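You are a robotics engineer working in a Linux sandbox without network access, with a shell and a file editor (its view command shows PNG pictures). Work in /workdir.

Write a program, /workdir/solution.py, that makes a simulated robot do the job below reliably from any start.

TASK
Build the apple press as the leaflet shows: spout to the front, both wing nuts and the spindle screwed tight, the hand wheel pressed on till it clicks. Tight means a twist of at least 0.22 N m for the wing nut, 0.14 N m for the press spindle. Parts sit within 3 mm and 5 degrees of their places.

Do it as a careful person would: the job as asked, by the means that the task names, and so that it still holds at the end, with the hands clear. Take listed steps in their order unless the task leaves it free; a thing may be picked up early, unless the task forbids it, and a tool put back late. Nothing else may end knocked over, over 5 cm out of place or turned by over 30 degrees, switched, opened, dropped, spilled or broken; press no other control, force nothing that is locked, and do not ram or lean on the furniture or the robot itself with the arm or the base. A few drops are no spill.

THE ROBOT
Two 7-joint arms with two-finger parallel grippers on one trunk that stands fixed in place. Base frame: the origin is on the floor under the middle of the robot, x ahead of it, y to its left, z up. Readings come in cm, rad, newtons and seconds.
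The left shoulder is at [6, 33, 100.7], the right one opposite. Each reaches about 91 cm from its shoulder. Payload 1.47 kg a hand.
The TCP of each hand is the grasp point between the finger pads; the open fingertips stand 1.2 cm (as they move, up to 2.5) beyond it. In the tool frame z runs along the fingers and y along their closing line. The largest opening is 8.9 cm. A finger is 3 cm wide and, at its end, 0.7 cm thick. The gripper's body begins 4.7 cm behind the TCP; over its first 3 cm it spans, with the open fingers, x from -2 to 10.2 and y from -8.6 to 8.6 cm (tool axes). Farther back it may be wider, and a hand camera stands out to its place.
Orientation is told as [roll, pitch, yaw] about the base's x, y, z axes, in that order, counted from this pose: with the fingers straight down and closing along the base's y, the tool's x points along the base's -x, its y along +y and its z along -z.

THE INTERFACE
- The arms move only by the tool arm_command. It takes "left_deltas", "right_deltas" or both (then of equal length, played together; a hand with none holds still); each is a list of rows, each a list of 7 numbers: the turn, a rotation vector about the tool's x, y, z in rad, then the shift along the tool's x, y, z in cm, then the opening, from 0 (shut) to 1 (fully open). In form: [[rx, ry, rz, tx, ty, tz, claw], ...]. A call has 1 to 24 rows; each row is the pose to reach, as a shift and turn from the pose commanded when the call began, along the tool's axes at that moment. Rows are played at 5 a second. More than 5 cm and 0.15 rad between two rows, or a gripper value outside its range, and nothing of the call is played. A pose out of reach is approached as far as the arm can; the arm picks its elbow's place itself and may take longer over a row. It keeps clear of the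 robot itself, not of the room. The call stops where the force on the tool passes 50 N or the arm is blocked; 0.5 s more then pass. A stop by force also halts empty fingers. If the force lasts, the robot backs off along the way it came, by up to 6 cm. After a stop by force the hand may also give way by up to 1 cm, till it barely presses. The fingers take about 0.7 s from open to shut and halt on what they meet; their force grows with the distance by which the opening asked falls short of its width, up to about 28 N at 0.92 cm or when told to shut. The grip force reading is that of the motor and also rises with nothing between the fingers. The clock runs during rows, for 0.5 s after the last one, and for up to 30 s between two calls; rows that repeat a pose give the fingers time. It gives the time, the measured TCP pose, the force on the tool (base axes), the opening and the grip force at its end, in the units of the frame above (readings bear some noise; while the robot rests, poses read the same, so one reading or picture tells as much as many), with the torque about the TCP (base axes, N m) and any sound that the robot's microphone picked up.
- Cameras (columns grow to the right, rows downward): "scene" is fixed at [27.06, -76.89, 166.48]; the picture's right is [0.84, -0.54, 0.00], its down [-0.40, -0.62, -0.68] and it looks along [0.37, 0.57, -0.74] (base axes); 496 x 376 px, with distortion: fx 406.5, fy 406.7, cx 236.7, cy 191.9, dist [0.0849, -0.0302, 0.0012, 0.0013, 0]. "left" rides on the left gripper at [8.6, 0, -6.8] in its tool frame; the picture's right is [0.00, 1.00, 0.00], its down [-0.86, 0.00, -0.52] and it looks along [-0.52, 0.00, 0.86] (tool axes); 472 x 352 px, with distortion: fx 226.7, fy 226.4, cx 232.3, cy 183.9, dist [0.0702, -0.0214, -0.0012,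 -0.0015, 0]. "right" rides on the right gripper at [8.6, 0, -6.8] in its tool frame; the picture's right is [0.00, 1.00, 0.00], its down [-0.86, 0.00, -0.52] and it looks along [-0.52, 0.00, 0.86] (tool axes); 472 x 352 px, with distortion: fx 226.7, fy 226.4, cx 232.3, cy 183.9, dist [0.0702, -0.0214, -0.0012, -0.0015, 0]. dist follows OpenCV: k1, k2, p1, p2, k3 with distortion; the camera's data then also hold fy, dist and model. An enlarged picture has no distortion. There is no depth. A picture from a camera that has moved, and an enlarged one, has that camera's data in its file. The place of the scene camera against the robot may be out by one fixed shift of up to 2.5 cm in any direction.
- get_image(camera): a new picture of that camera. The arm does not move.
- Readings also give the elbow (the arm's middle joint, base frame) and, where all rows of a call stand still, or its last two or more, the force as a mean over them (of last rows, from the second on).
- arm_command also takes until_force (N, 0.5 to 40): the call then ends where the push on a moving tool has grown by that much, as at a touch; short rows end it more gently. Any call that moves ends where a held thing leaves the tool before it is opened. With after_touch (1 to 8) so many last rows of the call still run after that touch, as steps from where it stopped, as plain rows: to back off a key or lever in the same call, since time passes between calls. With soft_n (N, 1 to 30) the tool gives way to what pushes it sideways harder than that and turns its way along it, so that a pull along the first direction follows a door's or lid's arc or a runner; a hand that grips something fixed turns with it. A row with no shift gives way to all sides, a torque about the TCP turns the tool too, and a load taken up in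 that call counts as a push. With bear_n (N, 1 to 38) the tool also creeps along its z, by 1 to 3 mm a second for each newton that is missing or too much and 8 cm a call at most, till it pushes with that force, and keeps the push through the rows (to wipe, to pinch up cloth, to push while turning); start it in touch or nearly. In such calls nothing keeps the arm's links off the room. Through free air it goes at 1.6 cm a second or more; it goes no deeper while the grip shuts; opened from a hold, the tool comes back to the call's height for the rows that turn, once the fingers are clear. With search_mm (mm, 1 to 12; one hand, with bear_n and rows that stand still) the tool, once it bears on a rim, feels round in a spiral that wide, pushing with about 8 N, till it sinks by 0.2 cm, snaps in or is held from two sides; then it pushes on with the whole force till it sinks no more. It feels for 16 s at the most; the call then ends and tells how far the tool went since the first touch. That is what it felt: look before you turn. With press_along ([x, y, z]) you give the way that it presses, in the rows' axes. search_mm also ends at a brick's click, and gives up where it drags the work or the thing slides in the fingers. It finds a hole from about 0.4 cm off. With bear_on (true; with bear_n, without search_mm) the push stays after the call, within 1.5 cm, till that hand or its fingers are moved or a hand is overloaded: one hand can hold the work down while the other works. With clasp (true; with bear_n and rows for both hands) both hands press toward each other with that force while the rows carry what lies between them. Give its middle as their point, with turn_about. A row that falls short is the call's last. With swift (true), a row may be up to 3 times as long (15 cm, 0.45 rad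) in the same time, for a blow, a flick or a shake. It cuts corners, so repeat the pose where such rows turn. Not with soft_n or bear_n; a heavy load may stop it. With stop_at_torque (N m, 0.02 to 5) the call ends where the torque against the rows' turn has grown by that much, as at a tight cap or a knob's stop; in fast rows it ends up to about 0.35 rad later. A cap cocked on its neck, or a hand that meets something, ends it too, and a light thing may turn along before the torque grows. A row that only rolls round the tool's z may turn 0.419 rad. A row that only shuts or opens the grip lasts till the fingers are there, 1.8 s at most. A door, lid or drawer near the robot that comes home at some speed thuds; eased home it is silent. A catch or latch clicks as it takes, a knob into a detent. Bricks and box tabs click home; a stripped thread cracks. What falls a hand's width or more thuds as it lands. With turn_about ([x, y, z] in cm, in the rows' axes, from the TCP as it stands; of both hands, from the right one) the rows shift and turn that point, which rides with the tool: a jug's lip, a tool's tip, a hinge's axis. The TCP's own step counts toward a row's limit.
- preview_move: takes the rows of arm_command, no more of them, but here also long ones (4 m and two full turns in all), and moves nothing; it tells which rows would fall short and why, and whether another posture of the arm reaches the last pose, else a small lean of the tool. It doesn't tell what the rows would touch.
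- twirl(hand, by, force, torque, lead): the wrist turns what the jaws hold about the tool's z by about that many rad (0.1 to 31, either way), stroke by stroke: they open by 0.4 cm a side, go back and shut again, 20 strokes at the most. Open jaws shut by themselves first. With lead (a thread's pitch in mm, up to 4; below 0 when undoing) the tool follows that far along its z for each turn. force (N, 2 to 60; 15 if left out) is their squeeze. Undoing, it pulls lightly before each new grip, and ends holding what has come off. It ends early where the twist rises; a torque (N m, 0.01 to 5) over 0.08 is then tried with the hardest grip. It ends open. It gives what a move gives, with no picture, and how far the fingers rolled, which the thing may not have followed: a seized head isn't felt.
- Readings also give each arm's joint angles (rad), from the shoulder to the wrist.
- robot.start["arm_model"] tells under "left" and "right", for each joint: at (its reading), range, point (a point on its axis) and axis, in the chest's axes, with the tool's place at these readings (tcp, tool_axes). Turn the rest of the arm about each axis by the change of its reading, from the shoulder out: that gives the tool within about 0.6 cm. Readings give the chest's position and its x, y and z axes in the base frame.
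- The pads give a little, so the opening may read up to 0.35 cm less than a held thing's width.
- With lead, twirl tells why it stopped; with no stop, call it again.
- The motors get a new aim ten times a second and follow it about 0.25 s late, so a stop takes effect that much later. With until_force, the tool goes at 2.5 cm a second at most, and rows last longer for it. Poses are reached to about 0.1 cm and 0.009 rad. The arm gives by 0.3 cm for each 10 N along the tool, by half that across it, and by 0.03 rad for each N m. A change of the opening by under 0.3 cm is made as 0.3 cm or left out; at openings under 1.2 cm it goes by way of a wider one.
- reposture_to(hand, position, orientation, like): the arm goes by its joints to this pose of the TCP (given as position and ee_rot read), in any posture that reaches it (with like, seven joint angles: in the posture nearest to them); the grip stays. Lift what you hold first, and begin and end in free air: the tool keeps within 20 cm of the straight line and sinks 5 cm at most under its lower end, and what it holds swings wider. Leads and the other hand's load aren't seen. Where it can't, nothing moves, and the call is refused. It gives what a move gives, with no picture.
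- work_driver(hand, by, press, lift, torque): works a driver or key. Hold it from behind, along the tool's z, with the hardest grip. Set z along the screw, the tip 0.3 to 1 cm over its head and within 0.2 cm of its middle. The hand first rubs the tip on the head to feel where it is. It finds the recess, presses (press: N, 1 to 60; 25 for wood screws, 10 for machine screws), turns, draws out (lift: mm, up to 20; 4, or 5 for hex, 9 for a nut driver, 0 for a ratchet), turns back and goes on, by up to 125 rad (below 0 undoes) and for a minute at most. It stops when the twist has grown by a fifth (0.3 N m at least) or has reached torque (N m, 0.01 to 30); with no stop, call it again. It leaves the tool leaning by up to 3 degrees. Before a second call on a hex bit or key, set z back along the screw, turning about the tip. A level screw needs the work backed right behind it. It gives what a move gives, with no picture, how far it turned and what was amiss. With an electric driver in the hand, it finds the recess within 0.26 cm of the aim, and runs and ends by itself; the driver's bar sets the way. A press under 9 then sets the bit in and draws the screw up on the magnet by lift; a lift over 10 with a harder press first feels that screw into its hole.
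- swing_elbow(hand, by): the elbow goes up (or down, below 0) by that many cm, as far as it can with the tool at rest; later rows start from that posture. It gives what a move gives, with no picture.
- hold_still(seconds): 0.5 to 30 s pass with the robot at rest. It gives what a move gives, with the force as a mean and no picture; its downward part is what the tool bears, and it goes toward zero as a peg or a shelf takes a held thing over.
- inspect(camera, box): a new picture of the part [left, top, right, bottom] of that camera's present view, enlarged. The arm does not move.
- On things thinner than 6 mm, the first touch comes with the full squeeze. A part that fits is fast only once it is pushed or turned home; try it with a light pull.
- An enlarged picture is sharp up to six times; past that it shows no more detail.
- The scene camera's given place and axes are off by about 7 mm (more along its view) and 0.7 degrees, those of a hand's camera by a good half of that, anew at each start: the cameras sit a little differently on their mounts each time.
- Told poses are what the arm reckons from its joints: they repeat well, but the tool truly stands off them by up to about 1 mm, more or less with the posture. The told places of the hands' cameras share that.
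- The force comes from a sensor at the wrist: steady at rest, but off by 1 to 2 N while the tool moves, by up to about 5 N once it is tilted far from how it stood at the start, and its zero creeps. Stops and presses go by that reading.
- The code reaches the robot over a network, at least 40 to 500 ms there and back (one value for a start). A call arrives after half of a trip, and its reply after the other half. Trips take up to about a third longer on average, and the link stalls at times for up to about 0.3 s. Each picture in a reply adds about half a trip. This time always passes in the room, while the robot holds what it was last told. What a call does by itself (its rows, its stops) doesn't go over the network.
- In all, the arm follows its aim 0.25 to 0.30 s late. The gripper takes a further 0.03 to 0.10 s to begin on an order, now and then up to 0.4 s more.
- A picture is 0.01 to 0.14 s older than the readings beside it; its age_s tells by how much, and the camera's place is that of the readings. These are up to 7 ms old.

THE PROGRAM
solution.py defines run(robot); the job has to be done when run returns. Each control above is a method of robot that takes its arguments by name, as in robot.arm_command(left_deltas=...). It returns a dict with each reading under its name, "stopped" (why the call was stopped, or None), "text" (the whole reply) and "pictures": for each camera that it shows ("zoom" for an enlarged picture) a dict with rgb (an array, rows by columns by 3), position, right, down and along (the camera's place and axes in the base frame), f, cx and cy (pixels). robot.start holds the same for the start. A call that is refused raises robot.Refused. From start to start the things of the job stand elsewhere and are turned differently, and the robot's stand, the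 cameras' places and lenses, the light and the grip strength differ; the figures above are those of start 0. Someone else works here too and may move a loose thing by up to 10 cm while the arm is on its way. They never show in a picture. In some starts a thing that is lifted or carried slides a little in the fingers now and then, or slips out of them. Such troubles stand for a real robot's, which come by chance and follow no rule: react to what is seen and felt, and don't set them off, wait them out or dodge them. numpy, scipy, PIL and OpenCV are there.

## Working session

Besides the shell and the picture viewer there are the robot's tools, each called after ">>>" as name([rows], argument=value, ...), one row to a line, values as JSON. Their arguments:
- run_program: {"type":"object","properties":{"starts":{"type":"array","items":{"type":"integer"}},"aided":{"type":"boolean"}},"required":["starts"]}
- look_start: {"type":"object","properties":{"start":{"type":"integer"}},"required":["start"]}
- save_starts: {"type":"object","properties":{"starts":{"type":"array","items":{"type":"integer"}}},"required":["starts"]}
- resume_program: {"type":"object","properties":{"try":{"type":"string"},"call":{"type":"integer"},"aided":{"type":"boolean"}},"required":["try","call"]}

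Start 0 reads:
t: 0.0
left_position: [35.95, 15.51, 108.73]
left_ee_rot: [0.0, 0.0, 0.0]
left_ft_force: [0.0, 0.0, 0.0]
left_ft_torque: [0.0, 0.0, 0.0]
left_grip_width: 8.88
left_gripper_force: 0.0
left_joint angles: [1.096, -0.499, -0.428, 2.117, -0.199, 1.487, -2.409]
left_elbow: [3.41, 42.71, 128.69]
right_position: [38.11, -8.95, 109.1]
right_ee_rot: [0.0, 0.0, 0.0]
right_ft_force: [0.0, 0.0, 0.0]
right_ft_torque: [0.0, 0.0, 0.0]
right_grip_width: 8.88
right_gripper_force: 0.1
right_joint angles: [0.81, -0.262, -0.141, 1.955, -0.037, 1.447, -2.464]
right_elbow: [4.79, -35.39, 130.3]
chest position: [-0.0, -0.01, 100.7]
chest axes: [[1.0, 0.0, 0.0], [0.0, 1.0, 0.0], [0.0, 0.0, 1.0]]
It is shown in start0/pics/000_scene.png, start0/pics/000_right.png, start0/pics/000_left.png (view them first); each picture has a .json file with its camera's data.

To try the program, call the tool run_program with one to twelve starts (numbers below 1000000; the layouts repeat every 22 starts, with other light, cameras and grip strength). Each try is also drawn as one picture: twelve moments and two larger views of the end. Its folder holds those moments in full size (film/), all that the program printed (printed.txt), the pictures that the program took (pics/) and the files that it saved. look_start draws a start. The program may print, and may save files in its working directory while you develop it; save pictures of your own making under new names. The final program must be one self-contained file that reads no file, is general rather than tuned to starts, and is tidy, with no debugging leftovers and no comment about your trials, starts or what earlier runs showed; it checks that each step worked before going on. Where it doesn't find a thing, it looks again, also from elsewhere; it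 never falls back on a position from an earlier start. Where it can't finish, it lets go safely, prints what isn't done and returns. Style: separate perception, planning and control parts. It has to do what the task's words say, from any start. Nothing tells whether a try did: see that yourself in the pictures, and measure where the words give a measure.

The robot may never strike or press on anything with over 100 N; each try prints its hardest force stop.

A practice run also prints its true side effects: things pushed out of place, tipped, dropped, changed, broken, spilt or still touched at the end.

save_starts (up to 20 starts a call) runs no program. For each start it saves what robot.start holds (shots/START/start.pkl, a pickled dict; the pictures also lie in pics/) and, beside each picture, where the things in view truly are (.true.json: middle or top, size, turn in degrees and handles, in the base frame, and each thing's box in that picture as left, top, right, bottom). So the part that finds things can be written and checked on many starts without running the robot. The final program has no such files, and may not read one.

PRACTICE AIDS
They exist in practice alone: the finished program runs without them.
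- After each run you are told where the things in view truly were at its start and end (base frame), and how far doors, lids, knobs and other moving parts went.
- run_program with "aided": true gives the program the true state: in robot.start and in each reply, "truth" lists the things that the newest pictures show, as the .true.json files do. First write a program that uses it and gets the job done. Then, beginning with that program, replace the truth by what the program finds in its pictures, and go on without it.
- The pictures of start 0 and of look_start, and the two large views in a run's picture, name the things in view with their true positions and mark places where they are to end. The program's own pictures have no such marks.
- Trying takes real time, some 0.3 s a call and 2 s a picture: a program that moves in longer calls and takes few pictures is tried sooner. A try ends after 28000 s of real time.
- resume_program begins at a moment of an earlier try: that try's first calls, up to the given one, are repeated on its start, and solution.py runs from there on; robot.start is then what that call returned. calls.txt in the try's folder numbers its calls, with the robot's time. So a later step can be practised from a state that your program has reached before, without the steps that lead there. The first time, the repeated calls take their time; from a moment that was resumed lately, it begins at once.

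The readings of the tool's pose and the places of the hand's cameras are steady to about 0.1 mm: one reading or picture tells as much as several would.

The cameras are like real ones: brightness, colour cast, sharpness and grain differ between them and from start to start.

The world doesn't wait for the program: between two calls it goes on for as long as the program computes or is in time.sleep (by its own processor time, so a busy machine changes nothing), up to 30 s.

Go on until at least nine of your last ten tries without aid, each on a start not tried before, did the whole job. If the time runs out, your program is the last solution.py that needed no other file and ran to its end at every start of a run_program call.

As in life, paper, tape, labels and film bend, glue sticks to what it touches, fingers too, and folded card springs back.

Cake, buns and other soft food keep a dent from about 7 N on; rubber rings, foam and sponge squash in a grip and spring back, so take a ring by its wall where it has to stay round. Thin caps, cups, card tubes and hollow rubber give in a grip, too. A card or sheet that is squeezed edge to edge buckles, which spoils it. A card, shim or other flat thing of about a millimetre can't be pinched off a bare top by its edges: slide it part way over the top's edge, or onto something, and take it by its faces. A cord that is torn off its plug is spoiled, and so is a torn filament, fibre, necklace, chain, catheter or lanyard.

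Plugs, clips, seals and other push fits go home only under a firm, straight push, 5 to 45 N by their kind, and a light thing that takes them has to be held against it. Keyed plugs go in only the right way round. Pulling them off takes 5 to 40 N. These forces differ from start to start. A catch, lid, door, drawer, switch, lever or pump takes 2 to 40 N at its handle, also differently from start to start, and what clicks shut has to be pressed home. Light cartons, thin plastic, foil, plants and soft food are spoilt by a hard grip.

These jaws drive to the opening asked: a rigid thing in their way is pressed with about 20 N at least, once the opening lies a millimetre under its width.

```bash
cd /workdir; ls -laR . | head -60; cat start0/pics/*.json; nproc; free -g; python3 -c "import cv2, scipy, numpy; print(cv2.__version__, scipy.__version__, numpy.__version__)"
```

```text
.:
total 16
drwxr-xr-x  4 agent agent 4096 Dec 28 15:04 .
drwxr-xr-x 22 root  root  4096 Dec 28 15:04 ..
drwxr-xr-x  2 agent agent 4096 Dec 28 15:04 pics
drwxr-xr-x  3 agent agent 4096 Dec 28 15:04 start0

./pics:
total 8
drwxr-xr-x 2 agent agent 4096 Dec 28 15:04 .
drwxr-xr-x 4 agent agent 4096 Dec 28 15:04 ..

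./start0:
total 12
drwxr-xr-x 3 agent agent 4096 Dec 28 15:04 .
drwxr-xr-x 4 agent agent 4096 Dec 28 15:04 ..
drwxr-xr-x 2 agent agent 4096 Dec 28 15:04 pics

./start0/pics:
total 816
drwxr-xr-x 2 agent agent   4096 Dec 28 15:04 .
drwxr-xr-x 3 agent agent   4096 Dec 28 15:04 ..
-rw-r--r-- 1 agent agent    274 Jan  1  1970 000_left.json
-rw-r--r-- 1 agent agent 253921 Jan  1  1970 000_left.png
-rw-r--r-- 1 agent agent    275 Jan  1  1970 000_right.json
-rw-r--r-- 1 agent agent 233854 Jan  1  1970 000_right.png
-rw-r--r-- 1 agent agent    273 Jan  1  1970 000_scene.json
-rw-r--r-- 1 agent agent 320779 Jan  1  1970 000_scene.png
{"position": [27.27, 15.51, 115.56], "right": [0.0001, 1.0, -0.0003], "down": [0.8549, 0.0001, 0.5188], "along": [0.5188, -0.0003, -0.8549], "f": 226.7, "cx": 232.3, "cy": 183.9, "fy": 226.4, "dist": [0.0702, -0.0214, -0.0012, -0.0015, 0], "model": "radial", "age_s": 0.025}{"position": [29.53, -8.92, 115.86], "right": [-0.0005, 1.0, -0.0005], "down": [0.8548, 0.0007, 0.5191], "along": [0.5191, -0.0002, -0.8548], "f": 226.7, "cx": 232.3, "cy": 183.9, "fy": 226.4, "dist": [0.0702, -0.0214, -0.0012, -0.0015, 0], "model": "radial", "age_s": 0.046}{"position": [27.06, -76.89, 166.48], "right": [0.8412, -0.5407, 0.0], "down": [-0.3985, -0.6199, -0.676], "along": [0.3655, 0.5686, -0.7369], "f": 406.5, "cx": 236.7, "cy": 191.9, "fy": 406.7, "dist": [0.0849, -0.0302, 0.0012, 0.0013, 0], "model": "radial", "age_s": 0.06}2
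               total        used        free      shared  buff/cache   available
Mem:               3           0           3           0           0           3
Swap:              0           0           0
4.12.0 1.16.1 2.3.5
```

View /workdir/start0/pics/000_scene.png

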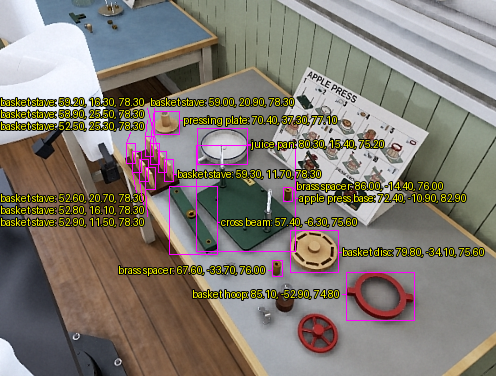

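View /workdir/start0/pics/000_right.png

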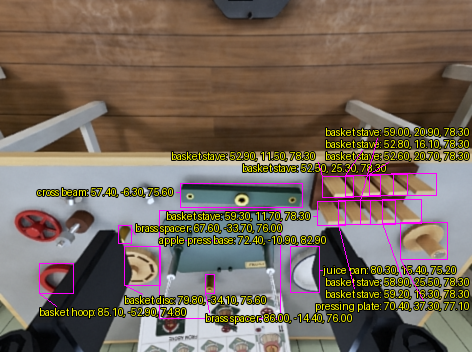

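View /workdir/start0/pics/000_left.png

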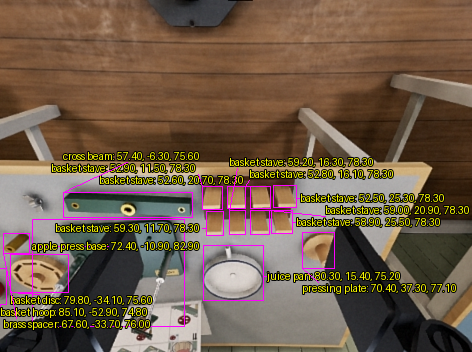

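>>> save_starts(starts=[0,1,2,3,4,5,6,7,8,9,10,11])

```text
shots/0: start.pkl, pics/000_scene.true.json, pics/000_right.true.json, pics/000_left.true.json
shots/1: start.pkl, pics/000_scene.true.json, pics/000_right.true.json, pics/000_left.true.json
shots/2: start.pkl, pics/000_scene.true.json, pics/000_right.true.json, pics/000_left.true.json
shots/3: start.pkl, pics/000_scene.true.json, pics/000_right.true.json, pics/000_left.true.json
shots/4: start.pkl, pics/000_scene.true.json, pics/000_right.true.json, pics/000_left.true.json
shots/5: start.pkl, pics/000_scene.true.json, pics/000_right.true.json, pics/000_left.true.json
shots/6: start.pkl, pics/000_scene.true.json, pics/000_right.true.json, pics/000_left.true.json
shots/7: start.pkl, pics/000_scene.true.json, pics/000_right.true.json, pics/000_left.true.json
shots/8: start.pkl, pics/000_scene.true.json, pics/000_right.true.json, pics/000_left.true.json
shots/9: start.pkl, pics/000_scene.true.json, pics/000_right.true.json, pics/000_left.true.json
shots/10: start.pkl, pics/000_scene.true.json, pics/000_right.true.json, pics/000_left.true.json
shots/11: start.pkl, pics/000_scene.true.json, pics/000_right.true.json, pics/000_left.true.json
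```

```bash
cd /workdir; cat > solution.py <<'EOF'
import pickle
def run(robot):
    print(robot.start.keys())
    print(robot.start['text'])
    for box in ([280,60,440,230],[290,60,370,125],[350,80,435,160],[275,110,360,180],[330,140,415,230],[110,100,260,260],[180,150,310,260],[240,220,420,360]):
        r = robot.inspect(camera='scene', box=box)
        print(r['text'], r['pictures']['zoom']['rgb'].shape, {k:v for k,v in r['pictures']['zoom'].items() if k!='rgb'})
EOF
```

```text
(no output)
```

>>> run_program(starts=[0], aided=true)

```text
start 0: the program ran to its end; ended at 2 s after 8 calls; force stops 0; side effects: none; picture: runs/002_start0/film.png
truly, at the start (base frame, cm): apple press base middle [72.4, -10.9, 82.9], turned 94.0 degrees; juice pan middle [80.3, 15.4, 75.2], turned -83.0 degrees; basket disc middle [79.8, -34.1, 75.6], turned -89.0 degrees; basket stave middle [52.5, 25.3, 78.3], turned -88.0 degrees; basket stave middle [52.6, 20.7, 78.3], turned -88.0 degrees; basket stave middle [52.8, 16.1, 78.3], turned -88.0 degrees; basket stave middle [52.9, 11.5, 78.3], turned -88.0 degrees; basket stave middle [58.9, 25.5, 78.3], turned -88.0 degrees; basket stave middle [59.0, 20.9, 78.3], turned -88.0 degrees; basket stave middle [59.2, 16.3, 78.3], turned -88.0 degrees; basket stave middle [59.3, 11.7, 78.3], turned -88.0 degrees; basket hoop middle [85.1, -52.9, 74.8], turned 51.0 degrees; pressing plate middle [70.4, 37.3, 77.1], turned 35.0 degrees; cross beam middle [57.4, -6.3, 75.6], turned 87.0 degrees; brass spacer middle [67.6, -33.7, 76.0], turned -13.0 degrees; brass spacer middle [86.0, -14.4, 76.0], turned 73.0 degrees
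truly, at the end (base frame, cm): apple press base middle [72.4, -10.9, 82.9], turned 94.0 degrees; juice pan middle [80.3, 15.4, 75.2], turned -83.0 degrees; basket disc middle [79.8, -34.1, 75.6], turned -89.0 degrees; basket stave middle [52.5, 25.3, 78.3], turned -88.0 degrees; basket stave middle [52.6, 20.7, 78.3], turned -88.0 degrees; basket stave middle [52.8, 16.1, 78.3], turned -88.0 degrees; basket stave middle [52.9, 11.5, 78.3], turned -88.0 degrees; basket stave middle [58.9, 25.5, 78.3], turned -88.0 degrees; basket stave middle [59.0, 20.9, 78.3], turned -88.0 degrees; basket stave middle [59.2, 16.3, 78.3], turned -88.0 degrees; basket stave middle [59.3, 11.7, 78.3], turned -88.0 degrees; basket hoop middle [85.1, -52.9, 74.8], turned 51.0 degrees; pressing plate middle [70.4, 37.3, 77.1], turned 35.0 degrees; cross beam middle [57.4, -6.3, 75.6], turned 87.0 degrees; brass spacer middle [67.6, -33.7, 76.0], turned -13.0 degrees; brass spacer middle [86.0, -14.4, 76.0], turned 73.0 degrees
4]
right_elbow: [4.79, -35.39, 130.3]
chest position: [-0.0, -0.01, 100.7]
chest axes: [[1.0, 0.0, 0.0], [0.0, 1.0, 0.0], [0.0, 0.0, 1.0]]
2.22 times; it has an f, cx and cy of its own (375, 496, 3) {'position': array([ 27.06, -76.89, 166.48]), 'right': array([ 0.8412, -0.5407,  0.    ]), 'down': array([-0.3985, -0.6199, -0.676 ]), 'along': array([ 0.3655,  0.5686, -0.7369]), 'f': 903.8, 'cx': -21.1, 'cy': 290.6, 'age_s': 0.083}
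5.82 times; it has an f, cx and cy of its own (375, 496, 3) {'position': array([ 27.06, -76.89, 166.48]), 'right': array([ 0.8412, -0.5407,  0.    ]), 'down': array([-0.3985, -0.6199, -0.676 ]), 'along': array([ 0.3655,  0.5686, -0.7369]), 'f': 2365.6, 'cx': -289.1, 'cy': 760.2, 'age_s': 0.064}
4.74 times; it has an f, cx and cy of its own (375, 496, 3) {'position': array([ 27.06, -76.89, 166.48]), 'right': array([ 0.8412, -0.5407,  0.    ]), 'down': array([-0.3985, -0.6199, -0.676 ]), 'along': array([ 0.3655,  0.5686, -0.7369]), 'f': 1926.5, 'cx': -477.8, 'cy': 524.0, 'age_s': 0.065}
5.38 times; it has an f, cx and cy of its own (375, 496, 3) {'position': array([ 27.06, -76.89, 166.48]), 'right': array([ 0.8412, -0.5407,  0.    ]), 'down': array([-0.3985, -0.6199, -0.676 ]), 'along': array([ 0.3655,  0.5686, -0.7369]), 'f': 2186.6, 'cx': -183.4, 'cy': 438.8, 'age_s': 0.066}
4.20 times; it has an f, cx and cy of its own (375, 496, 3) {'position': array([ 27.06, -76.89, 166.48]), 'right': array([ 0.8412, -0.5407,  0.    ]), 'down': array([-0.3985, -0.6199, -0.676 ]), 'along': array([ 0.3655,  0.5686, -0.7369]), 'f': 1706.0, 'cx': -314.7, 'cy': 216.3, 'age_s': 0.067}
2.35 times; it has an f, cx and cy of its own (375, 496, 3) {'position': array([ 27.06, -76.89, 166.48]), 'right': array([ 0.8412, -0.5407,  0.    ]), 'down': array([-0.3985, -0.6199, -0.676 ]), 'along': array([ 0.3655,  0.5686, -0.7369]), 'f': 957.3, 'cx': 368.6, 'cy': 215.4, 'age_s': 0.058}
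3.42 times; it has an f, cx and cy of its own (375, 496, 3) {'position': array([ 27.06, -76.89, 166.48]), 'right': array([ 0.8412, -0.5407,  0.    ]), 'down': array([-0.3985, -0.6199, -0.676 ]), 'along': array([ 0.3655,  0.5686, -0.7369]), 'f': 1390.3, 'cx': 219.8, 'cy': 142.9, 'age_s': 0.048}
2.72 times; it has an f, cx and cy of its own (375, 496, 3) {'position': array([ 27.06, -76.89, 166.48]), 'right': array([ 0.8412, -0.5407,  0.    ]), 'down': array([-0.3985, -0.6199, -0.676 ]), 'along': array([ 0.3655,  0.5686, -0.7369]), 'f': 1104.9, 'cx': -1.1, 'cy': -74.9, 'age_s': 0.049}
```

```bash
cd /workdir; ls -R runs | head -50; cat runs/002_start0/printed.txt | head -40; cat shots/0/pics/000_scene.true.json; python3 -c "
import pickle
d=pickle.load(open('shots/0/start.pkl','rb'))
for k,v in d.items():
    if k not in('pictures','text'): print(k,v)
for k,v in d['pictures'].items(): print(k,{a:b for a,b in v.items() if a!='rgb'})
"
```

```text
runs:
002_start0

runs/002_start0:
calls.txt
film
film.png
pics
printed.txt
solution.py

runs/002_start0/film:
00_0s.png
01_0s.png
02_0s.png
03_0s.png
04_0s.png
05_0s.png
06_2s.png
07_2s.png
08_2s.png
09_2s.png
10_2s.png
11_2s.png

runs/002_start0/pics:
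000_left.json
000_left.png
000_right.json
000_right.png
000_scene.json
000_scene.png
001_zoom.json
001_zoom.png
002_zoom.json
002_zoom.png
003_zoom.json
003_zoom.png
004_zoom.json
004_zoom.png
005_zoom.json
005_zoom.png
006_zoom.json
006_zoom.png
007_zoom.json
007_zoom.png
008_zoom.json
008_zoom.png
dict_keys(['stopped', 'text', 't', 'left_position', 'left_ee_rot', 'left_ft_force', 'left_ft_torque', 'left_grip_width', 'left_gripper_force', 'left_joint angles', 'left_elbow', 'right_position', 'right_ee_rot', 'right_ft_force', 'right_ft_torque', 'right_grip_width', 'right_gripper_force', 'right_joint angles', 'right_elbow', 'chest position', 'chest axes', 'truth', 'pictures', 'arm_model'])
t: 0.0
left_position: [35.95, 15.51, 108.73]
left_ee_rot: [0.0, 0.0, 0.0]
left_ft_force: [0.0, 0.0, 0.0]
left_ft_torque: [0.0, 0.0, 0.0]
left_grip_width: 8.88
left_gripper_force: 0.0
left_joint angles: [1.096, -0.499, -0.428, 2.117, -0.199, 1.487, -2.409]
left_elbow: [3.41, 42.71, 128.69]
right_position: [38.11, -8.95, 109.1]
right_ee_rot: [0.0, 0.0, 0.0]
right_ft_force: [0.0, 0.0, 0.0]
right_ft_torque: [0.0, 0.0, 0.0]
right_grip_width: 8.88
right_gripper_force: 0.1
right_joint angles: [0.81, -0.262, -0.141, 1.955, -0.037, 1.447, -2.464]
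right_elbow: [4.79, -35.39, 130.3]
chest position: [-0.0, -0.01, 100.7]
chest axes: [[1.0, 0.0, 0.0], [0.0, 1.0, 0.0], [0.0, 0.0, 1.0]]
2.22 times; it has an f, cx and cy of its own (375, 496, 3) {'position': array([ 27.06, -76.89, 166.48]), 'right': array([ 0.8412, -0.5407,  0.    ]), 'down': array([-0.3985, -0.6199, -0.676 ]), 'along': array([ 0.3655,  0.5686, -0.7369]), 'f': 903.8, 'cx': -21.1, 'cy': 290.6, 'age_s': 0.083}
5.82 times; it has an f, cx and cy of its own (375, 496, 3) {'position': array([ 27.06, -76.89, 166.48]), 'right': array([ 0.8412, -0.5407,  0.    ]), 'down': array([-0.3985, -0.6199, -0.676 ]), 'along': array([ 0.3655,  0.5686, -0.7369]), 'f': 2365.6, 'cx': -289.1, 'cy': 760.2, 'age_s': 0.064}
4.74 times; it has an f, cx and cy of its own (375, 496, 3) {'position': array([ 27.06, -76.89, 166.48]), 'right': array([ 0.8412, -0.5407,  0.    ]), 'down': array([-0.3985, -0.6199, -0.676 ]), 'along': array([ 0.3655,  0.5686, -0.7369]), 'f': 1926.5, 'cx': -477.8, 'cy': 524.0, 'age_s': 0.065}
5.38 times; it has an f, cx and cy of its own (375, 496, 3) {'position': array([ 27.06, -76.89, 166.48]), 'right': array([ 0.8412, -0.5407,  0.    ]), 'down': array([-0.3985, -0.6199, -0.676 ]), 'along': array([ 0.3655,  0.5686, -0.7369]), 'f': 2186.6, 'cx': -183.4, 'cy': 438.8, 'age_s': 0.066}
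4.20 times; it has an f, cx and cy of its own (375, 496, 3) {'position': array([ 27.06, -76.89, 166.48]), 'right': array([ 0.8412, -0.5407,  0.    ]), 'down': array([-0.3985, -0.6199, -0.676 ]), 'along': array([ 0.3655,  0.5686, -0.7369]), 'f': 1706.0, 'cx': -314.7, 'cy': 216.3, 'age_s': 0.067}
2.35 times; it has an f, cx and cy of its own (375, 496, 3) {'position': array([ 27.06, -76.89, 166.48]), 'right': array([ 0.8412, -0.5407,  0.    ]), 'down': array([-0.3985, -0.6199, -0.676 ]), 'along': array([ 0.3655,  0.5686, -0.7369]), 'f': 957.3, 'cx': 368.6, 'cy': 215.4, 'age_s': 0.058}
3.42 times; it has an f, cx and cy of its own (375, 496, 3) {'position': array([ 27.06, -76.89, 166.48]), 'right': array([ 0.8412, -0.5407,  0.    ]), 'down': array([-0.3985, -0.6199, -0.676 ]), 'along': array([ 0.3655,  0.5686, -0.7369]), 'f': 1390.3, 'cx': 219.8, 'cy': 142.9, 'age_s': 0.048}
2.72 times; it has an f, cx and cy of its own (375, 496, 3) {'position': array([ 27.06, -76.89, 166.48]), 'right': array([ 0.8412, -0.5407,  0.    ]), 'down': array([-0.3985, -0.6199, -0.676 ]), 'along': array([ 0.3655,  0.5686, -0.7369]), 'f': 1104.9, 'cx': -1.1, 'cy': -74.9, 'age_s': 0.049}
{"time_s": 0.0, "things": [{"name": "apple press base", "centre": [72.4, -10.9, 82.9], "size": [26.0, 19.0, 17.9], "yaw": 94.0, "tilt": 0, "foot_top_z": [74.0, 91.9], "box": [196, 145, 295, 251]}, {"name": "juice pan", "centre": [80.3, 15.4, 75.2], "size": [16.0, 19.2, 2.4], "yaw": -83.0, "tilt": 0, "foot_top_z": [74.0, 76.4], "box": [197, 128, 247, 164]}, {"name": "basket disc", "centre": [79.8, -34.1, 75.6], "size": [12.6, 12.6, 3.2], "yaw": -89.0, "tilt": 0, "foot_top_z": [74.0, 77.2], "box": [290, 230, 338, 272]}, {"name": "basket stave", "centre": [52.5, 25.3, 78.3], "size": [3.2, 0.8, 7.5], "yaw": -88.0, "tilt":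 0, "foot_top_z": [74.6, 82.1], "box": [126, 143, 135, 163]}, {"name": "basket stave", "centre": [52.6, 20.7, 78.3], "size": [3.2, 0.8, 7.5], "yaw": -88.0, "tilt": 0, "foot_top_z": [74.6, 82.1], "box": [132, 151, 141, 172]}, {"name": "basket stave", "centre": [52.8, 16.1, 78.3], "size": [3.2, 0.8, 7.5], "yaw": -88.0, "tilt": 0, "foot_top_z": [74.6, 82.1], "box": [139, 159, 148, 181]}, {"name": "basket stave", "centre": [52.9, 11.5, 78.3], "size": [3.2, 0.8, 7.5], "yaw": -88.0, "tilt": 0, "foot_top_z": [74.6, 82.1], "box": [145, 167, 155, 189]}, {"name": "basket stave", "centre": [58.9, 25.5, 78.3], "size": [3.2, 0.8, 7.5], "yaw": -88.0, "tilt": 0, "foot_top_z": [74.6, 82.1], "box": [145, 136, 153, 156]}, {"name": "basket stave", "centre": [59.0, 20.9, 78.3], "size": [3.2, 0.8, 7.5], "yaw": -88.0, "tilt": 0, "foot_top_z": [74.6, 82.1], "box": [150, 143, 159, 164]}, {"name": "basket stave", "centre": [59.2, 16.3, 78.3], "size": [3.2, 0.8, 7.5], "yaw": -88.0, "tilt": 0, "foot_top_z": [74.6, 82.1], "box": [158, 151, 166, 172]}, {"name": "basket stave", "centre": [59.3, 11.7, 78.3], "size": [3.2, 0.8, 7.5], "yaw": -88.0, "tilt": 0, "foot_top_z": [74.6, 82.1], "box": [164, 159, 173, 181]}, {"name": "basket hoop", "centre": [85.1, -52.9, 74.8], "size": [12.0, 15.6, 1.6], "yaw": 51.0, "tilt": 0, "foot_top_z": [74.0, 75.6], "box": [346, 272, 414, 320]}, {"name": "pressing plate", "centre": [70.4, 37.3, 77.1], "size": [8.7, 8.7, 6.2], "yaw": 35.0, "tilt": 0, "foot_top_z": [74.0, 80.2], "box": [154, 111, 179, 134]}, {"name": "cross beam", "centre": [57.4, -6.3, 75.6], "size": [25.2, 3.4, 3.2], "yaw": 87.0, "tilt": 0, "foot_top_z": [74.0, 77.2], "box": [169, 186, 217, 254]}, {"name": "brass spacer", "centre": [67.6, -33.7, 76.0], "size": [2.2, 2.1, 4.0], "yaw": -13.0, "tilt": 0, "foot_top_z":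 [74.0, 78.0], "box": [272, 260, 282, 276]}, {"name": "brass spacer", "centre": [86.0, -14.4, 76.0], "size": [2.2, 2.1, 4.0], "yaw": 73.0, "tilt": 0, "foot_top_z": [74.0, 78.0], "box": [283, 187, 292, 201]}]}stopped None
t 0.0
left_position [35.95, 15.51, 108.73]
left_ee_rot [0.0, 0.0, 0.0]
left_ft_force [0.0, 0.0, 0.0]
left_ft_torque [0.0, 0.0, 0.0]
left_grip_width 8.88
left_gripper_force 0.0
left_joint angles [1.096, -0.499, -0.428, 2.117, -0.199, 1.487, -2.409]
left_elbow [3.41, 42.71, 128.69]
right_position [38.11, -8.95, 109.1]
right_ee_rot [0.0, 0.0, 0.0]
right_ft_force [0.0, 0.0, 0.0]
right_ft_torque [0.0, 0.0, 0.0]
right_grip_width 8.88
right_gripper_force 0.1
right_joint angles [0.81, -0.262, -0.141, 1.955, -0.037, 1.447, -2.464]
right_elbow [4.79, -35.39, 130.3]
chest position [-0.0, -0.01, 100.7]
chest axes [[1.0, 0.0, 0.0], [0.0, 1.0, 0.0], [0.0, 0.0, 1.0]]
arm_model {'left': {'at': [1.09607, -0.49847, -0.42691, 2.11656, -0.19984, 1.48632, -2.40855], 'range': [[-3.05433, 3.05433], [-2.02458, 2.05949], [-3.05433, 3.05433], [-0.05236, 3.15905], [-3.05433, 3.05433], [-1.65806, 3.10669], [-3.05433, 3.05433]], 'point': [[6.0, 33.0, 0.0], [6.0, 33.0, 0.0], [-0.4, 45.46, 25.73], [3.45, 42.72, 28.02], [30.31, 20.6, 32.71], [30.31, 20.6, 32.71], [35.96, 15.51, 23.01]], 'axis': [[0.0, 0.0, -1.0], [0.8894, 0.457, 0.0], [0.2185, -0.4252, -0.8783], [0.6435, 0.7395, -0.1979], [-0.7405, 0.6668, 0.084], [0.6692, 0.7431, -0.0002], [-0.0001, 0.0003, 1.0]], 'slides': [False, False, False, False, False, False, False], 'tcp': [35.96, 15.5, 8.03], 'tool_axes': [[-1.0, 0.0001, -0.0001], [0.0001, 1.0, -0.0003], [0.0001, -0.0003, -1.0]]}, 'right': {'at': [0.81001, -0.26215, -0.14224, 1.95425, -0.03718, 1.44705, -2.46493], 'range': [[-3.05433, 3.05433], [-2.02458, 2.05949], [-3.05433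, 3.05433], [-0.05236, 3.15905], [-3.05433, 3.05433], [-1.65806, 3.10669], [-3.05433, 3.05433]], 'point': [[6.0, -33.0, 0.0], [6.0, -33.0, 0.0], [0.76, -38.5, 28.3], [4.76, -35.38, 29.65], [32.18, -13.71, 33.1], [32.18, -13.71, 33.1], [38.1, -8.95, 23.4]], 'axis': [[0.0, 0.0, 1.0], [-0.7243, 0.6895, 0.0], [-0.1787, -0.1877, 0.9658], [-0.6226, 0.7817, 0.0367], [0.7734, 0.6218, -0.1234], [-0.6266, 0.7794, -0.0001], [0.0001, -0.0001, -1.0]], 'slides': [False, False, False, False, False, False, False], 'tcp': [38.1, -8.95, 8.43], 'tool_axes': [[-1.0, -0.0005, -0.0001], [-0.0005, 1.0, -0.0001], [0.0001, -0.0001, -1.0]]}}
scene {'position': array([ 27.06, -76.89, 166.48]), 'right': array([ 0.8412, -0.5407,  0.    ]), 'down': array([-0.3985, -0.6199, -0.676 ]), 'along': array([ 0.3655,  0.5686, -0.7369]), 'f': 406.5, 'cx': 236.7, 'cy': 191.9, 'fy': 406.7, 'dist': array([ 0.0849, -0.0302,  0.0012,  0.0013,  0.    ]), 'model': 'radial', 'age_s': 0.06}
right {'position': array([ 29.53,  -8.92, 115.86]), 'right': array([-5.e-04,  1.e+00, -5.e-04]), 'down': array([8.548e-01, 7.000e-04, 5.191e-01]), 'along': array([ 5.191e-01, -2.000e-04, -8.548e-01]), 'f': 226.7, 'cx': 232.3, 'cy': 183.9, 'fy': 226.4, 'dist': array([ 0.0702, -0.0214, -0.0012, -0.0015,  0.    ]), 'model': 'radial', 'age_s': 0.046}
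left {'position': array([ 27.27,  15.51, 115.56]), 'right': array([ 1.e-04,  1.e+00, -3.e-04]), 'down': array([8.549e-01, 1.000e-04, 5.188e-01]), 'along': array([ 5.188e-01, -3.000e-04, -8.549e-01]), 'f': 226.7, 'cx': 232.3, 'cy': 183.9, 'fy': 226.4, 'dist': array([ 0.0702, -0.0214, -0.0012, -0.0015,  0.    ]), 'model': 'radial', 'age_s': 0.025}
```

View /workdir/runs/002_start0/film.png

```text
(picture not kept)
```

```bash
cd /workdir; mkdir -p tools v; cat > tools/mont.py <<'EOF'
import sys, cv2, numpy as np
def mont(files, out, cols=2, scale=1.0, labels=None):
    ims=[cv2.imread(f) if isinstance(f,str) else f for f in files]
    ims=[cv2.resize(i,None,fx=scale,fy=scale,interpolation=cv2.INTER_CUBIC if scale>1 else cv2.INTER_AREA) for i in ims]
    h=max(i.shape[0] for i in ims); w=max(i.shape[1] for i in ims)
    rows=(len(ims)+cols-1)//cols
    M=np.zeros((rows*h,cols*w,3),np.uint8)
    for k,i in enumerate(ims):
        M[k//cols*h:k//cols*h+i.shape[0],k%cols*w:k%cols*w+i.shape[1]]=i
        if labels: cv2.putText(M,str(labels[k]),(k%cols*w+3,k//cols*h+14),cv2.FONT_HERSHEY_SIMPLEX,0.45,(0,255,255),1)
    cv2.imwrite(out,M)
if __name__=='__main__':
    mont(sys.argv[4:],sys.argv[1],int(sys.argv[2]),float(sys.argv[3]),[f.split('/')[1]+'/'+f.split('/')[-1][:-4] for f in sys.argv[4:]])
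EOF
python3 tools/mont.py v/a.png 2 1.5 runs/002_start0/pics/00[2-5]_zoom.png; python3 tools/mont.py v/b.png 2 1.5 runs/002_start0/pics/00[1678]_zoom.png;  python3 tools/mont.py v/c.png 3 1 shots/{1,2,3,4,5,6,7,8,9}/pics/000_scene.png
```

```text
(no output)
```

View /workdir/v/a.png

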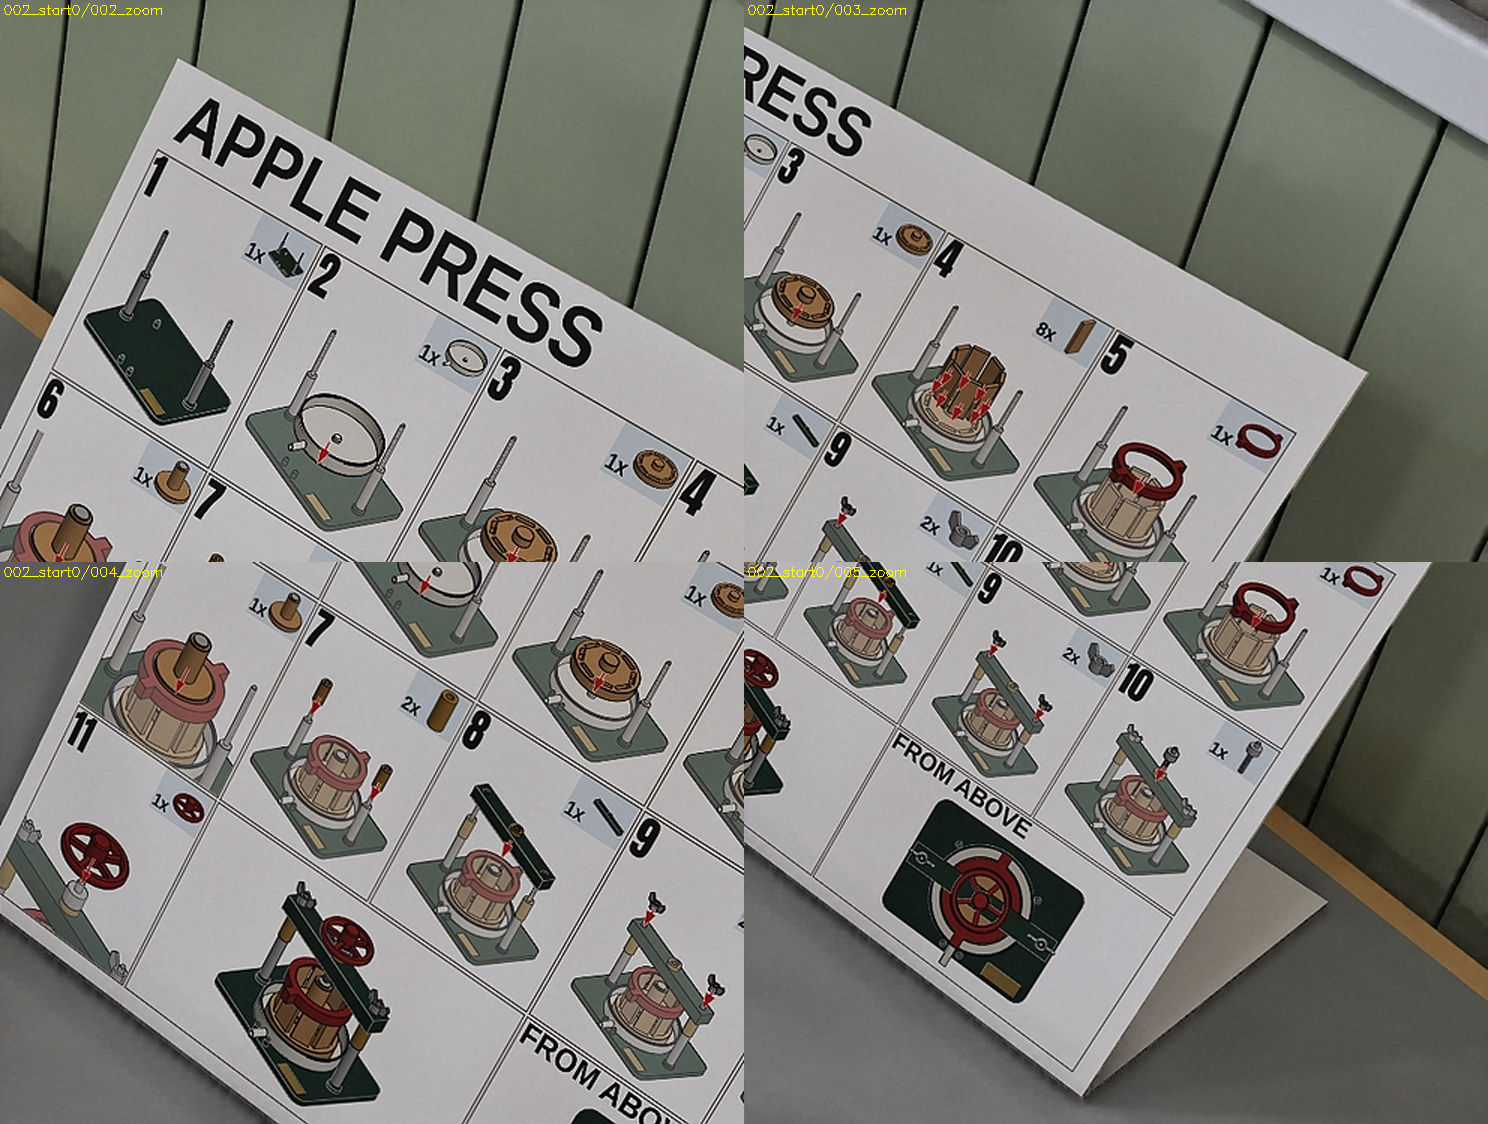

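View /workdir/v/b.png

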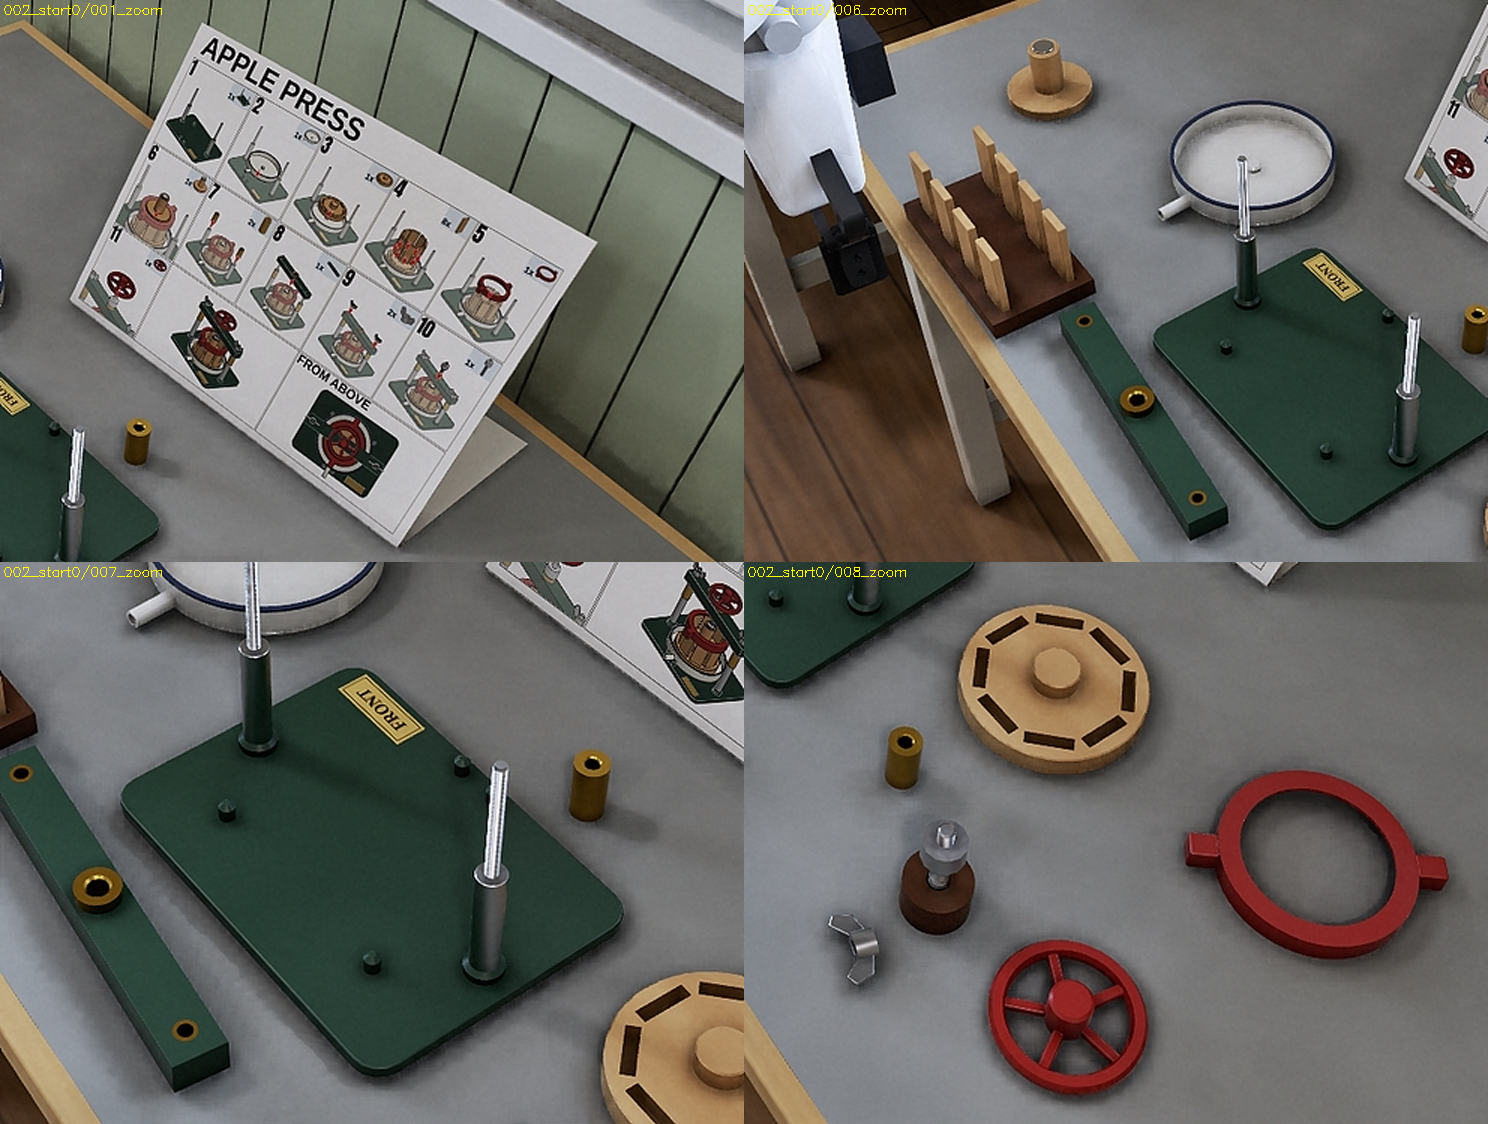

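View /workdir/v/c.png

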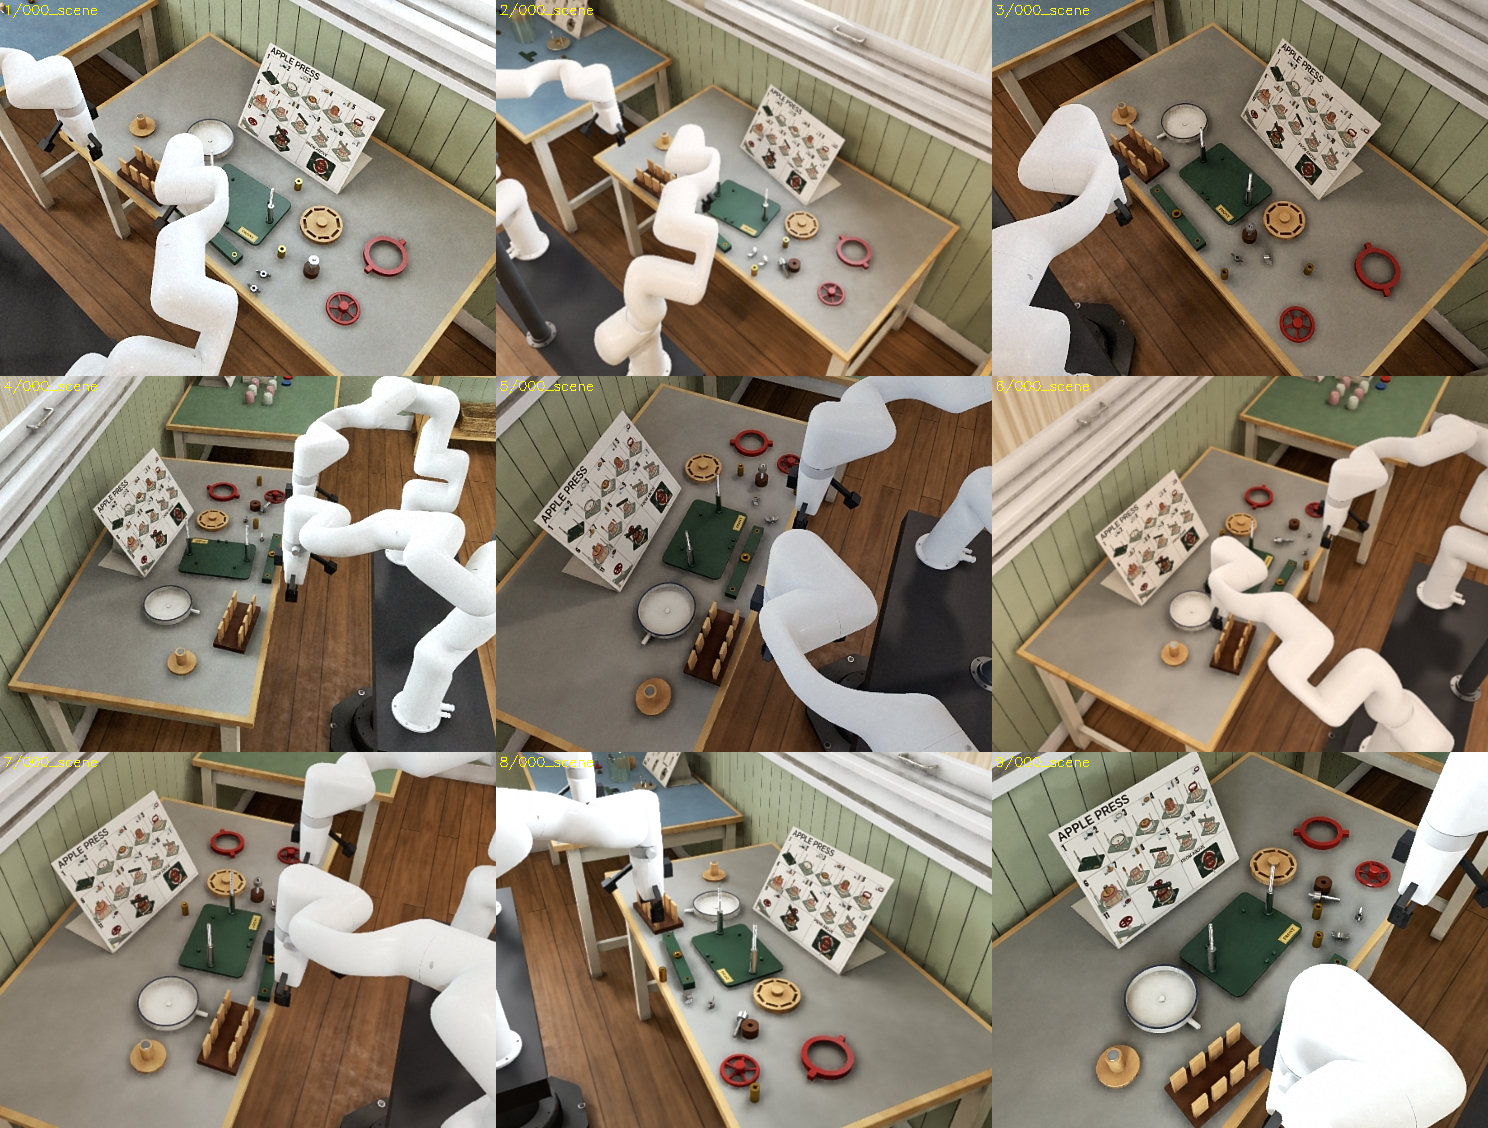

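```bash
cd /workdir; pip list 2>/dev/null | head -50; which gcc g++ cc; python3 - <<'EOF'
import pickle, json, numpy as np
for s in range(12):
    d=pickle.load(open(f'shots/{s}/start.pkl','rb'))
    T={}
    for c in('scene','left','right'):
        for t in json.load(open(f'shots/{s}/pics/000_{c}.true.json'))['things']:
            T[(t['name'],tuple(t['centre']))]=t
    print('START',s,d['chest position'],d['arm_model']['left']['point'][0],d['left_position'],d['right_position'],d['pictures']['scene']['position'],d['pictures']['left']['f'],d['pictures']['left']['rgb'].shape)
    st=[t['centre'] for t in T.values() if 'stave' in t['name']]
    out=[]
    for t in T.values():
        if 'stave' in t['name']: continue
        c=np.array(t['centre']); out.append(f"{t['name'].split()[-1]} {c[0]:.0f},{c[1]:.0f},{c[2]:.1f} y{t['yaw']:.0f}"+(f" t{t['tilt']}" if t['tilt'] else '')+f" r{min(np.hypot(c[0]-6,c[1]-33),np.hypot(c[0]-6,c[1]+33)):.0f}"+(str(t['size']) if t['name'].split()[-1] in('nut','spindle','wheel') else ''))
    print('  ',np.mean(st,0).round(0),'; '.join(out))
EOF
```

```text
START 0 [-0.0, -0.01, 100.7] [6.0, 33.0, 0.0] [35.95, 15.51, 108.73] [38.11, -8.95, 109.1] [ 27.06 -76.89 166.48] 226.7 (352, 472, 3)
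   [56. 18. 78.] base 72,-11,82.9 y94 r70; pan 80,15,75.2 y-83 r76; disc 80,-34,75.6 y-89 r74; hoop 85,-53,74.8 y51 r82; plate 70,37,77.1 y35 r65; beam 57,-6,75.6 y87 r58; spacer 68,-34,76.0 y-13 r62; spacer 86,-14,76.0 y73 r82
START 1 [-0.01, 0.0, 100.69] [6.0, 33.0, 0.0] [43.0, 17.21, 99.96] [47.26, -19.76, 99.68] [  6.03 -71.9  206.1 ] 226.7 (352, 472, 3)
   [57. 12. 78.] base 70,-15,82.9 y-85 r67; pan 80,10,75.2 y-93 r77; disc 81,-37,75.6 y-90 r75; hoop 85,-57,74.8 y-99 r83; plate 70,31,77.1 y-158 r64; beam 56,-15,75.6 y-92 r53; spacer 65,-35,76.0 y-145 r59; spacer 87,-24,76.0 y39 r81
START 2 [-0.01, 0.02, 100.71] [6.0, 33.0, 0.0] [46.08, 29.64, 103.01] [43.54, -15.7, 106.32] [-23.87 -97.01 224.48] 226.7 (352, 472, 3)
   [57. 22. 78.] base 71,-10,82.9 y-81 r69; pan 76,20,75.2 y-103 r71; disc 80,-33,75.6 y-88 r74; hoop 84,-53,74.8 y161 r80; plate 76,38,77.1 y138 r70; beam 54,-8,75.6 y-96 r54; spacer 52,-34,76.0 y62 r47; spacer 69,-34,76.0 y6 r63
START 3 [0.01, -0.01, 100.7] [6.0, 33.0, 0.0] [33.87, 61.77, 108.58] [36.9, -13.08, 107.56] [ 25.44 -63.47 185.54] 226.7 (352, 472, 3)
   [58. 17. 78.] base 73,-9,82.9 y-89 r71; pan 76,19,75.2 y-95 r72; disc 77,-31,75.6 y-85 r71; hoop 86,-59,74.8 y149 r84; plate 64,35,77.1 y3 r58; beam 53,-9,75.6 y-93 r53; spacer 52,-32,76.0 y38 r46; spacer 71,-47,76.0 y-160 r67
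START 4 [0.0, 0.01, 100.71] [6.0, 33.0, 0.0] [42.75, 17.71, 101.28] [43.62, -15.48, 99.25] [ 38.31 118.64 199.1 ] 226.7 (352, 472, 3)
   [59. 13. 78.] base 72,-18,82.9 y0 r68; pan 82,8,75.2 y-96 r80; disc 79,-40,75.6 y-84 r74; hoop 79,-60,74.8 y-108 r78; plate 73,29,77.1 y94 r67; beam 53,-22,75.6 y-91 r48; spacer 62,-40,76.0 y14 r56; spacer 65,-70,76.0 y-24 r69
START 5 [-0.0, -0.0, 100.71] [6.0, 33.0, 0.0] [40.92, 21.61, 104.65] [44.75, -11.94, 99.55] [ 40.13  50.65 172.49] 226.7 (352, 472, 3)
   [56. 20. 78.] base 72,-11,82.9 y-89 r70; pan 73,17,75.2 y172 r68; disc 85,-37,75.6 y95 r79; hoop 74,-56,74.8 y110 r72; plate 65,37,77.1 y67 r59; beam 58,-8,75.6 y-88 r58; spacer 52,-40,76.0 y-14 r46; spacer 72,-41,76.0 y-176 r67
START 6 [0.01, 0.01, 100.69] [6.0, 33.0, 0.0] [58.66, 27.23, 100.81] [43.27, -16.37, 101.08] [ 17.01 103.29 216.45] 226.7 (352, 472, 3)
   [59. 21. 78.] base 72,-10,82.9 y-86 r70; pan 77,14,75.2 y-90 r73; disc 83,-32,75.6 y-93 r77; hoop 84,-51,74.8 y9 r80; plate 75,32,77.1 y-7 r69; beam 56,-10,75.6 y-89 r55; spacer 51,-23,76.0 y-159 r46; spacer 87,-23,76.0 y-73 r81
START 7 [-0.01, -0.0, 100.71] [6.0, 33.0, 0.0] [43.57, 15.61, 104.48] [49.96, -27.73, 98.6] [ 32.06  80.57 185.25] 226.7 (352, 472, 3)
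   [57. 14. 78.] base 71,-16,82.9 y-86 r67; pan 74,10,75.2 y-90 r72; disc 78,-39,75.6 y-94 r72; hoop 86,-60,74.8 y-145 r84; plate 74,26,77.1 y-55 r68; beam 54,-12,75.6 y-82 r53; spacer 86,-23,76.0 y58 r80; spacer 54,-28,76.0 y97 r49
START 8 [-0.01, -0.01, 100.71] [6.0, 33.0, 0.0] [42.85, 17.46, 104.51] [48.12, -27.5, 100.53] [  22.21 -130.65  166.73] 226.7 (352, 472, 3)
   [58.  8. 78.] base 74,-22,82.9 y-87 r69; pan 77,5,75.2 y-97 r76; disc 76,-43,75.6 y-89 r71; hoop 77,-67,74.8 y-62 r79; plate 86,26,77.1 y-81 r80; beam 57,-18,75.6 y-94 r53; spacer 50,-24,76.0 y-116 r45; spacer 56,-70,76.0 y81 r63
START 9 [0.0, 0.01, 100.71] [6.0, 33.0, 0.0] [39.59, 23.96, 105.56] [43.37, -16.15, 105.98] [ 32.11  45.51 167.49] 226.7 (352, 472, 3)
   [57. 19. 78.] base 74,-10,82.9 y-90 r72; pan 77,14,75.2 y-91 r73; disc 83,-35,75.6 y-85 r77; hoop 80,-54,74.8 y-55 r77; plate 74,30,77.1 y-86 r69; beam 53,-7,75.6 y-89 r53; spacer 65,-28,76.0 y-168 r59; spacer 60,-21,76.0 y141 r55
START 10 [-0.01, 0.0, 100.71] [6.0, 33.0, 0.0] [46.59, 26.13, 101.02] [44.0, -14.47, 106.6] [  41.44 -101.97  141.91] 226.7 (352, 472, 3)
   [57. 13. 78.] base 74,-14,82.9 y-93 r70; pan 76,14,75.2 y-88 r73; disc 78,-38,75.6 y171 r72; hoop 80,-59,74.8 y86 r79; plate 72,34,77.1 y165 r67; beam 57,-14,75.6 y90 r55; spacer 66,-38,76.0 y116 r61; spacer 52,-8,76.0 y-170 r52
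START 11 [-0.02, 0.01, 100.68] [6.0, 33.0, 0.0] [57.1, 30.92, 101.82] [43.03, -17.12, 107.55] [ 15.55  40.02 169.06] 226.7 (352, 472, 3)
   [58. 17. 78.] base 73,-11,82.9 y-90 r70; pan 79,17,75.2 y101 r75; disc 81,-36,75.6 y-101 r75; hoop 75,-56,74.8 y-166 r73; plate 72,38,77.1 y-117 r66; beam 58,-9,75.6 y-91 r57; spacer 64,-38,76.0 y10 r58; spacer 52,-35,76.0 y26 r46which: no gcc in (/usr/local/sbin:/usr/local/bin:/usr/sbin:/usr/bin:/sbin:/bin)
which: no g++ in (/usr/local/sbin:/usr/local/bin:/usr/sbin:/usr/bin:/sbin:/bin)
which: no cc in (/usr/local/sbin:/usr/local/bin:/usr/sbin:/usr/bin:/sbin:/bin)
```

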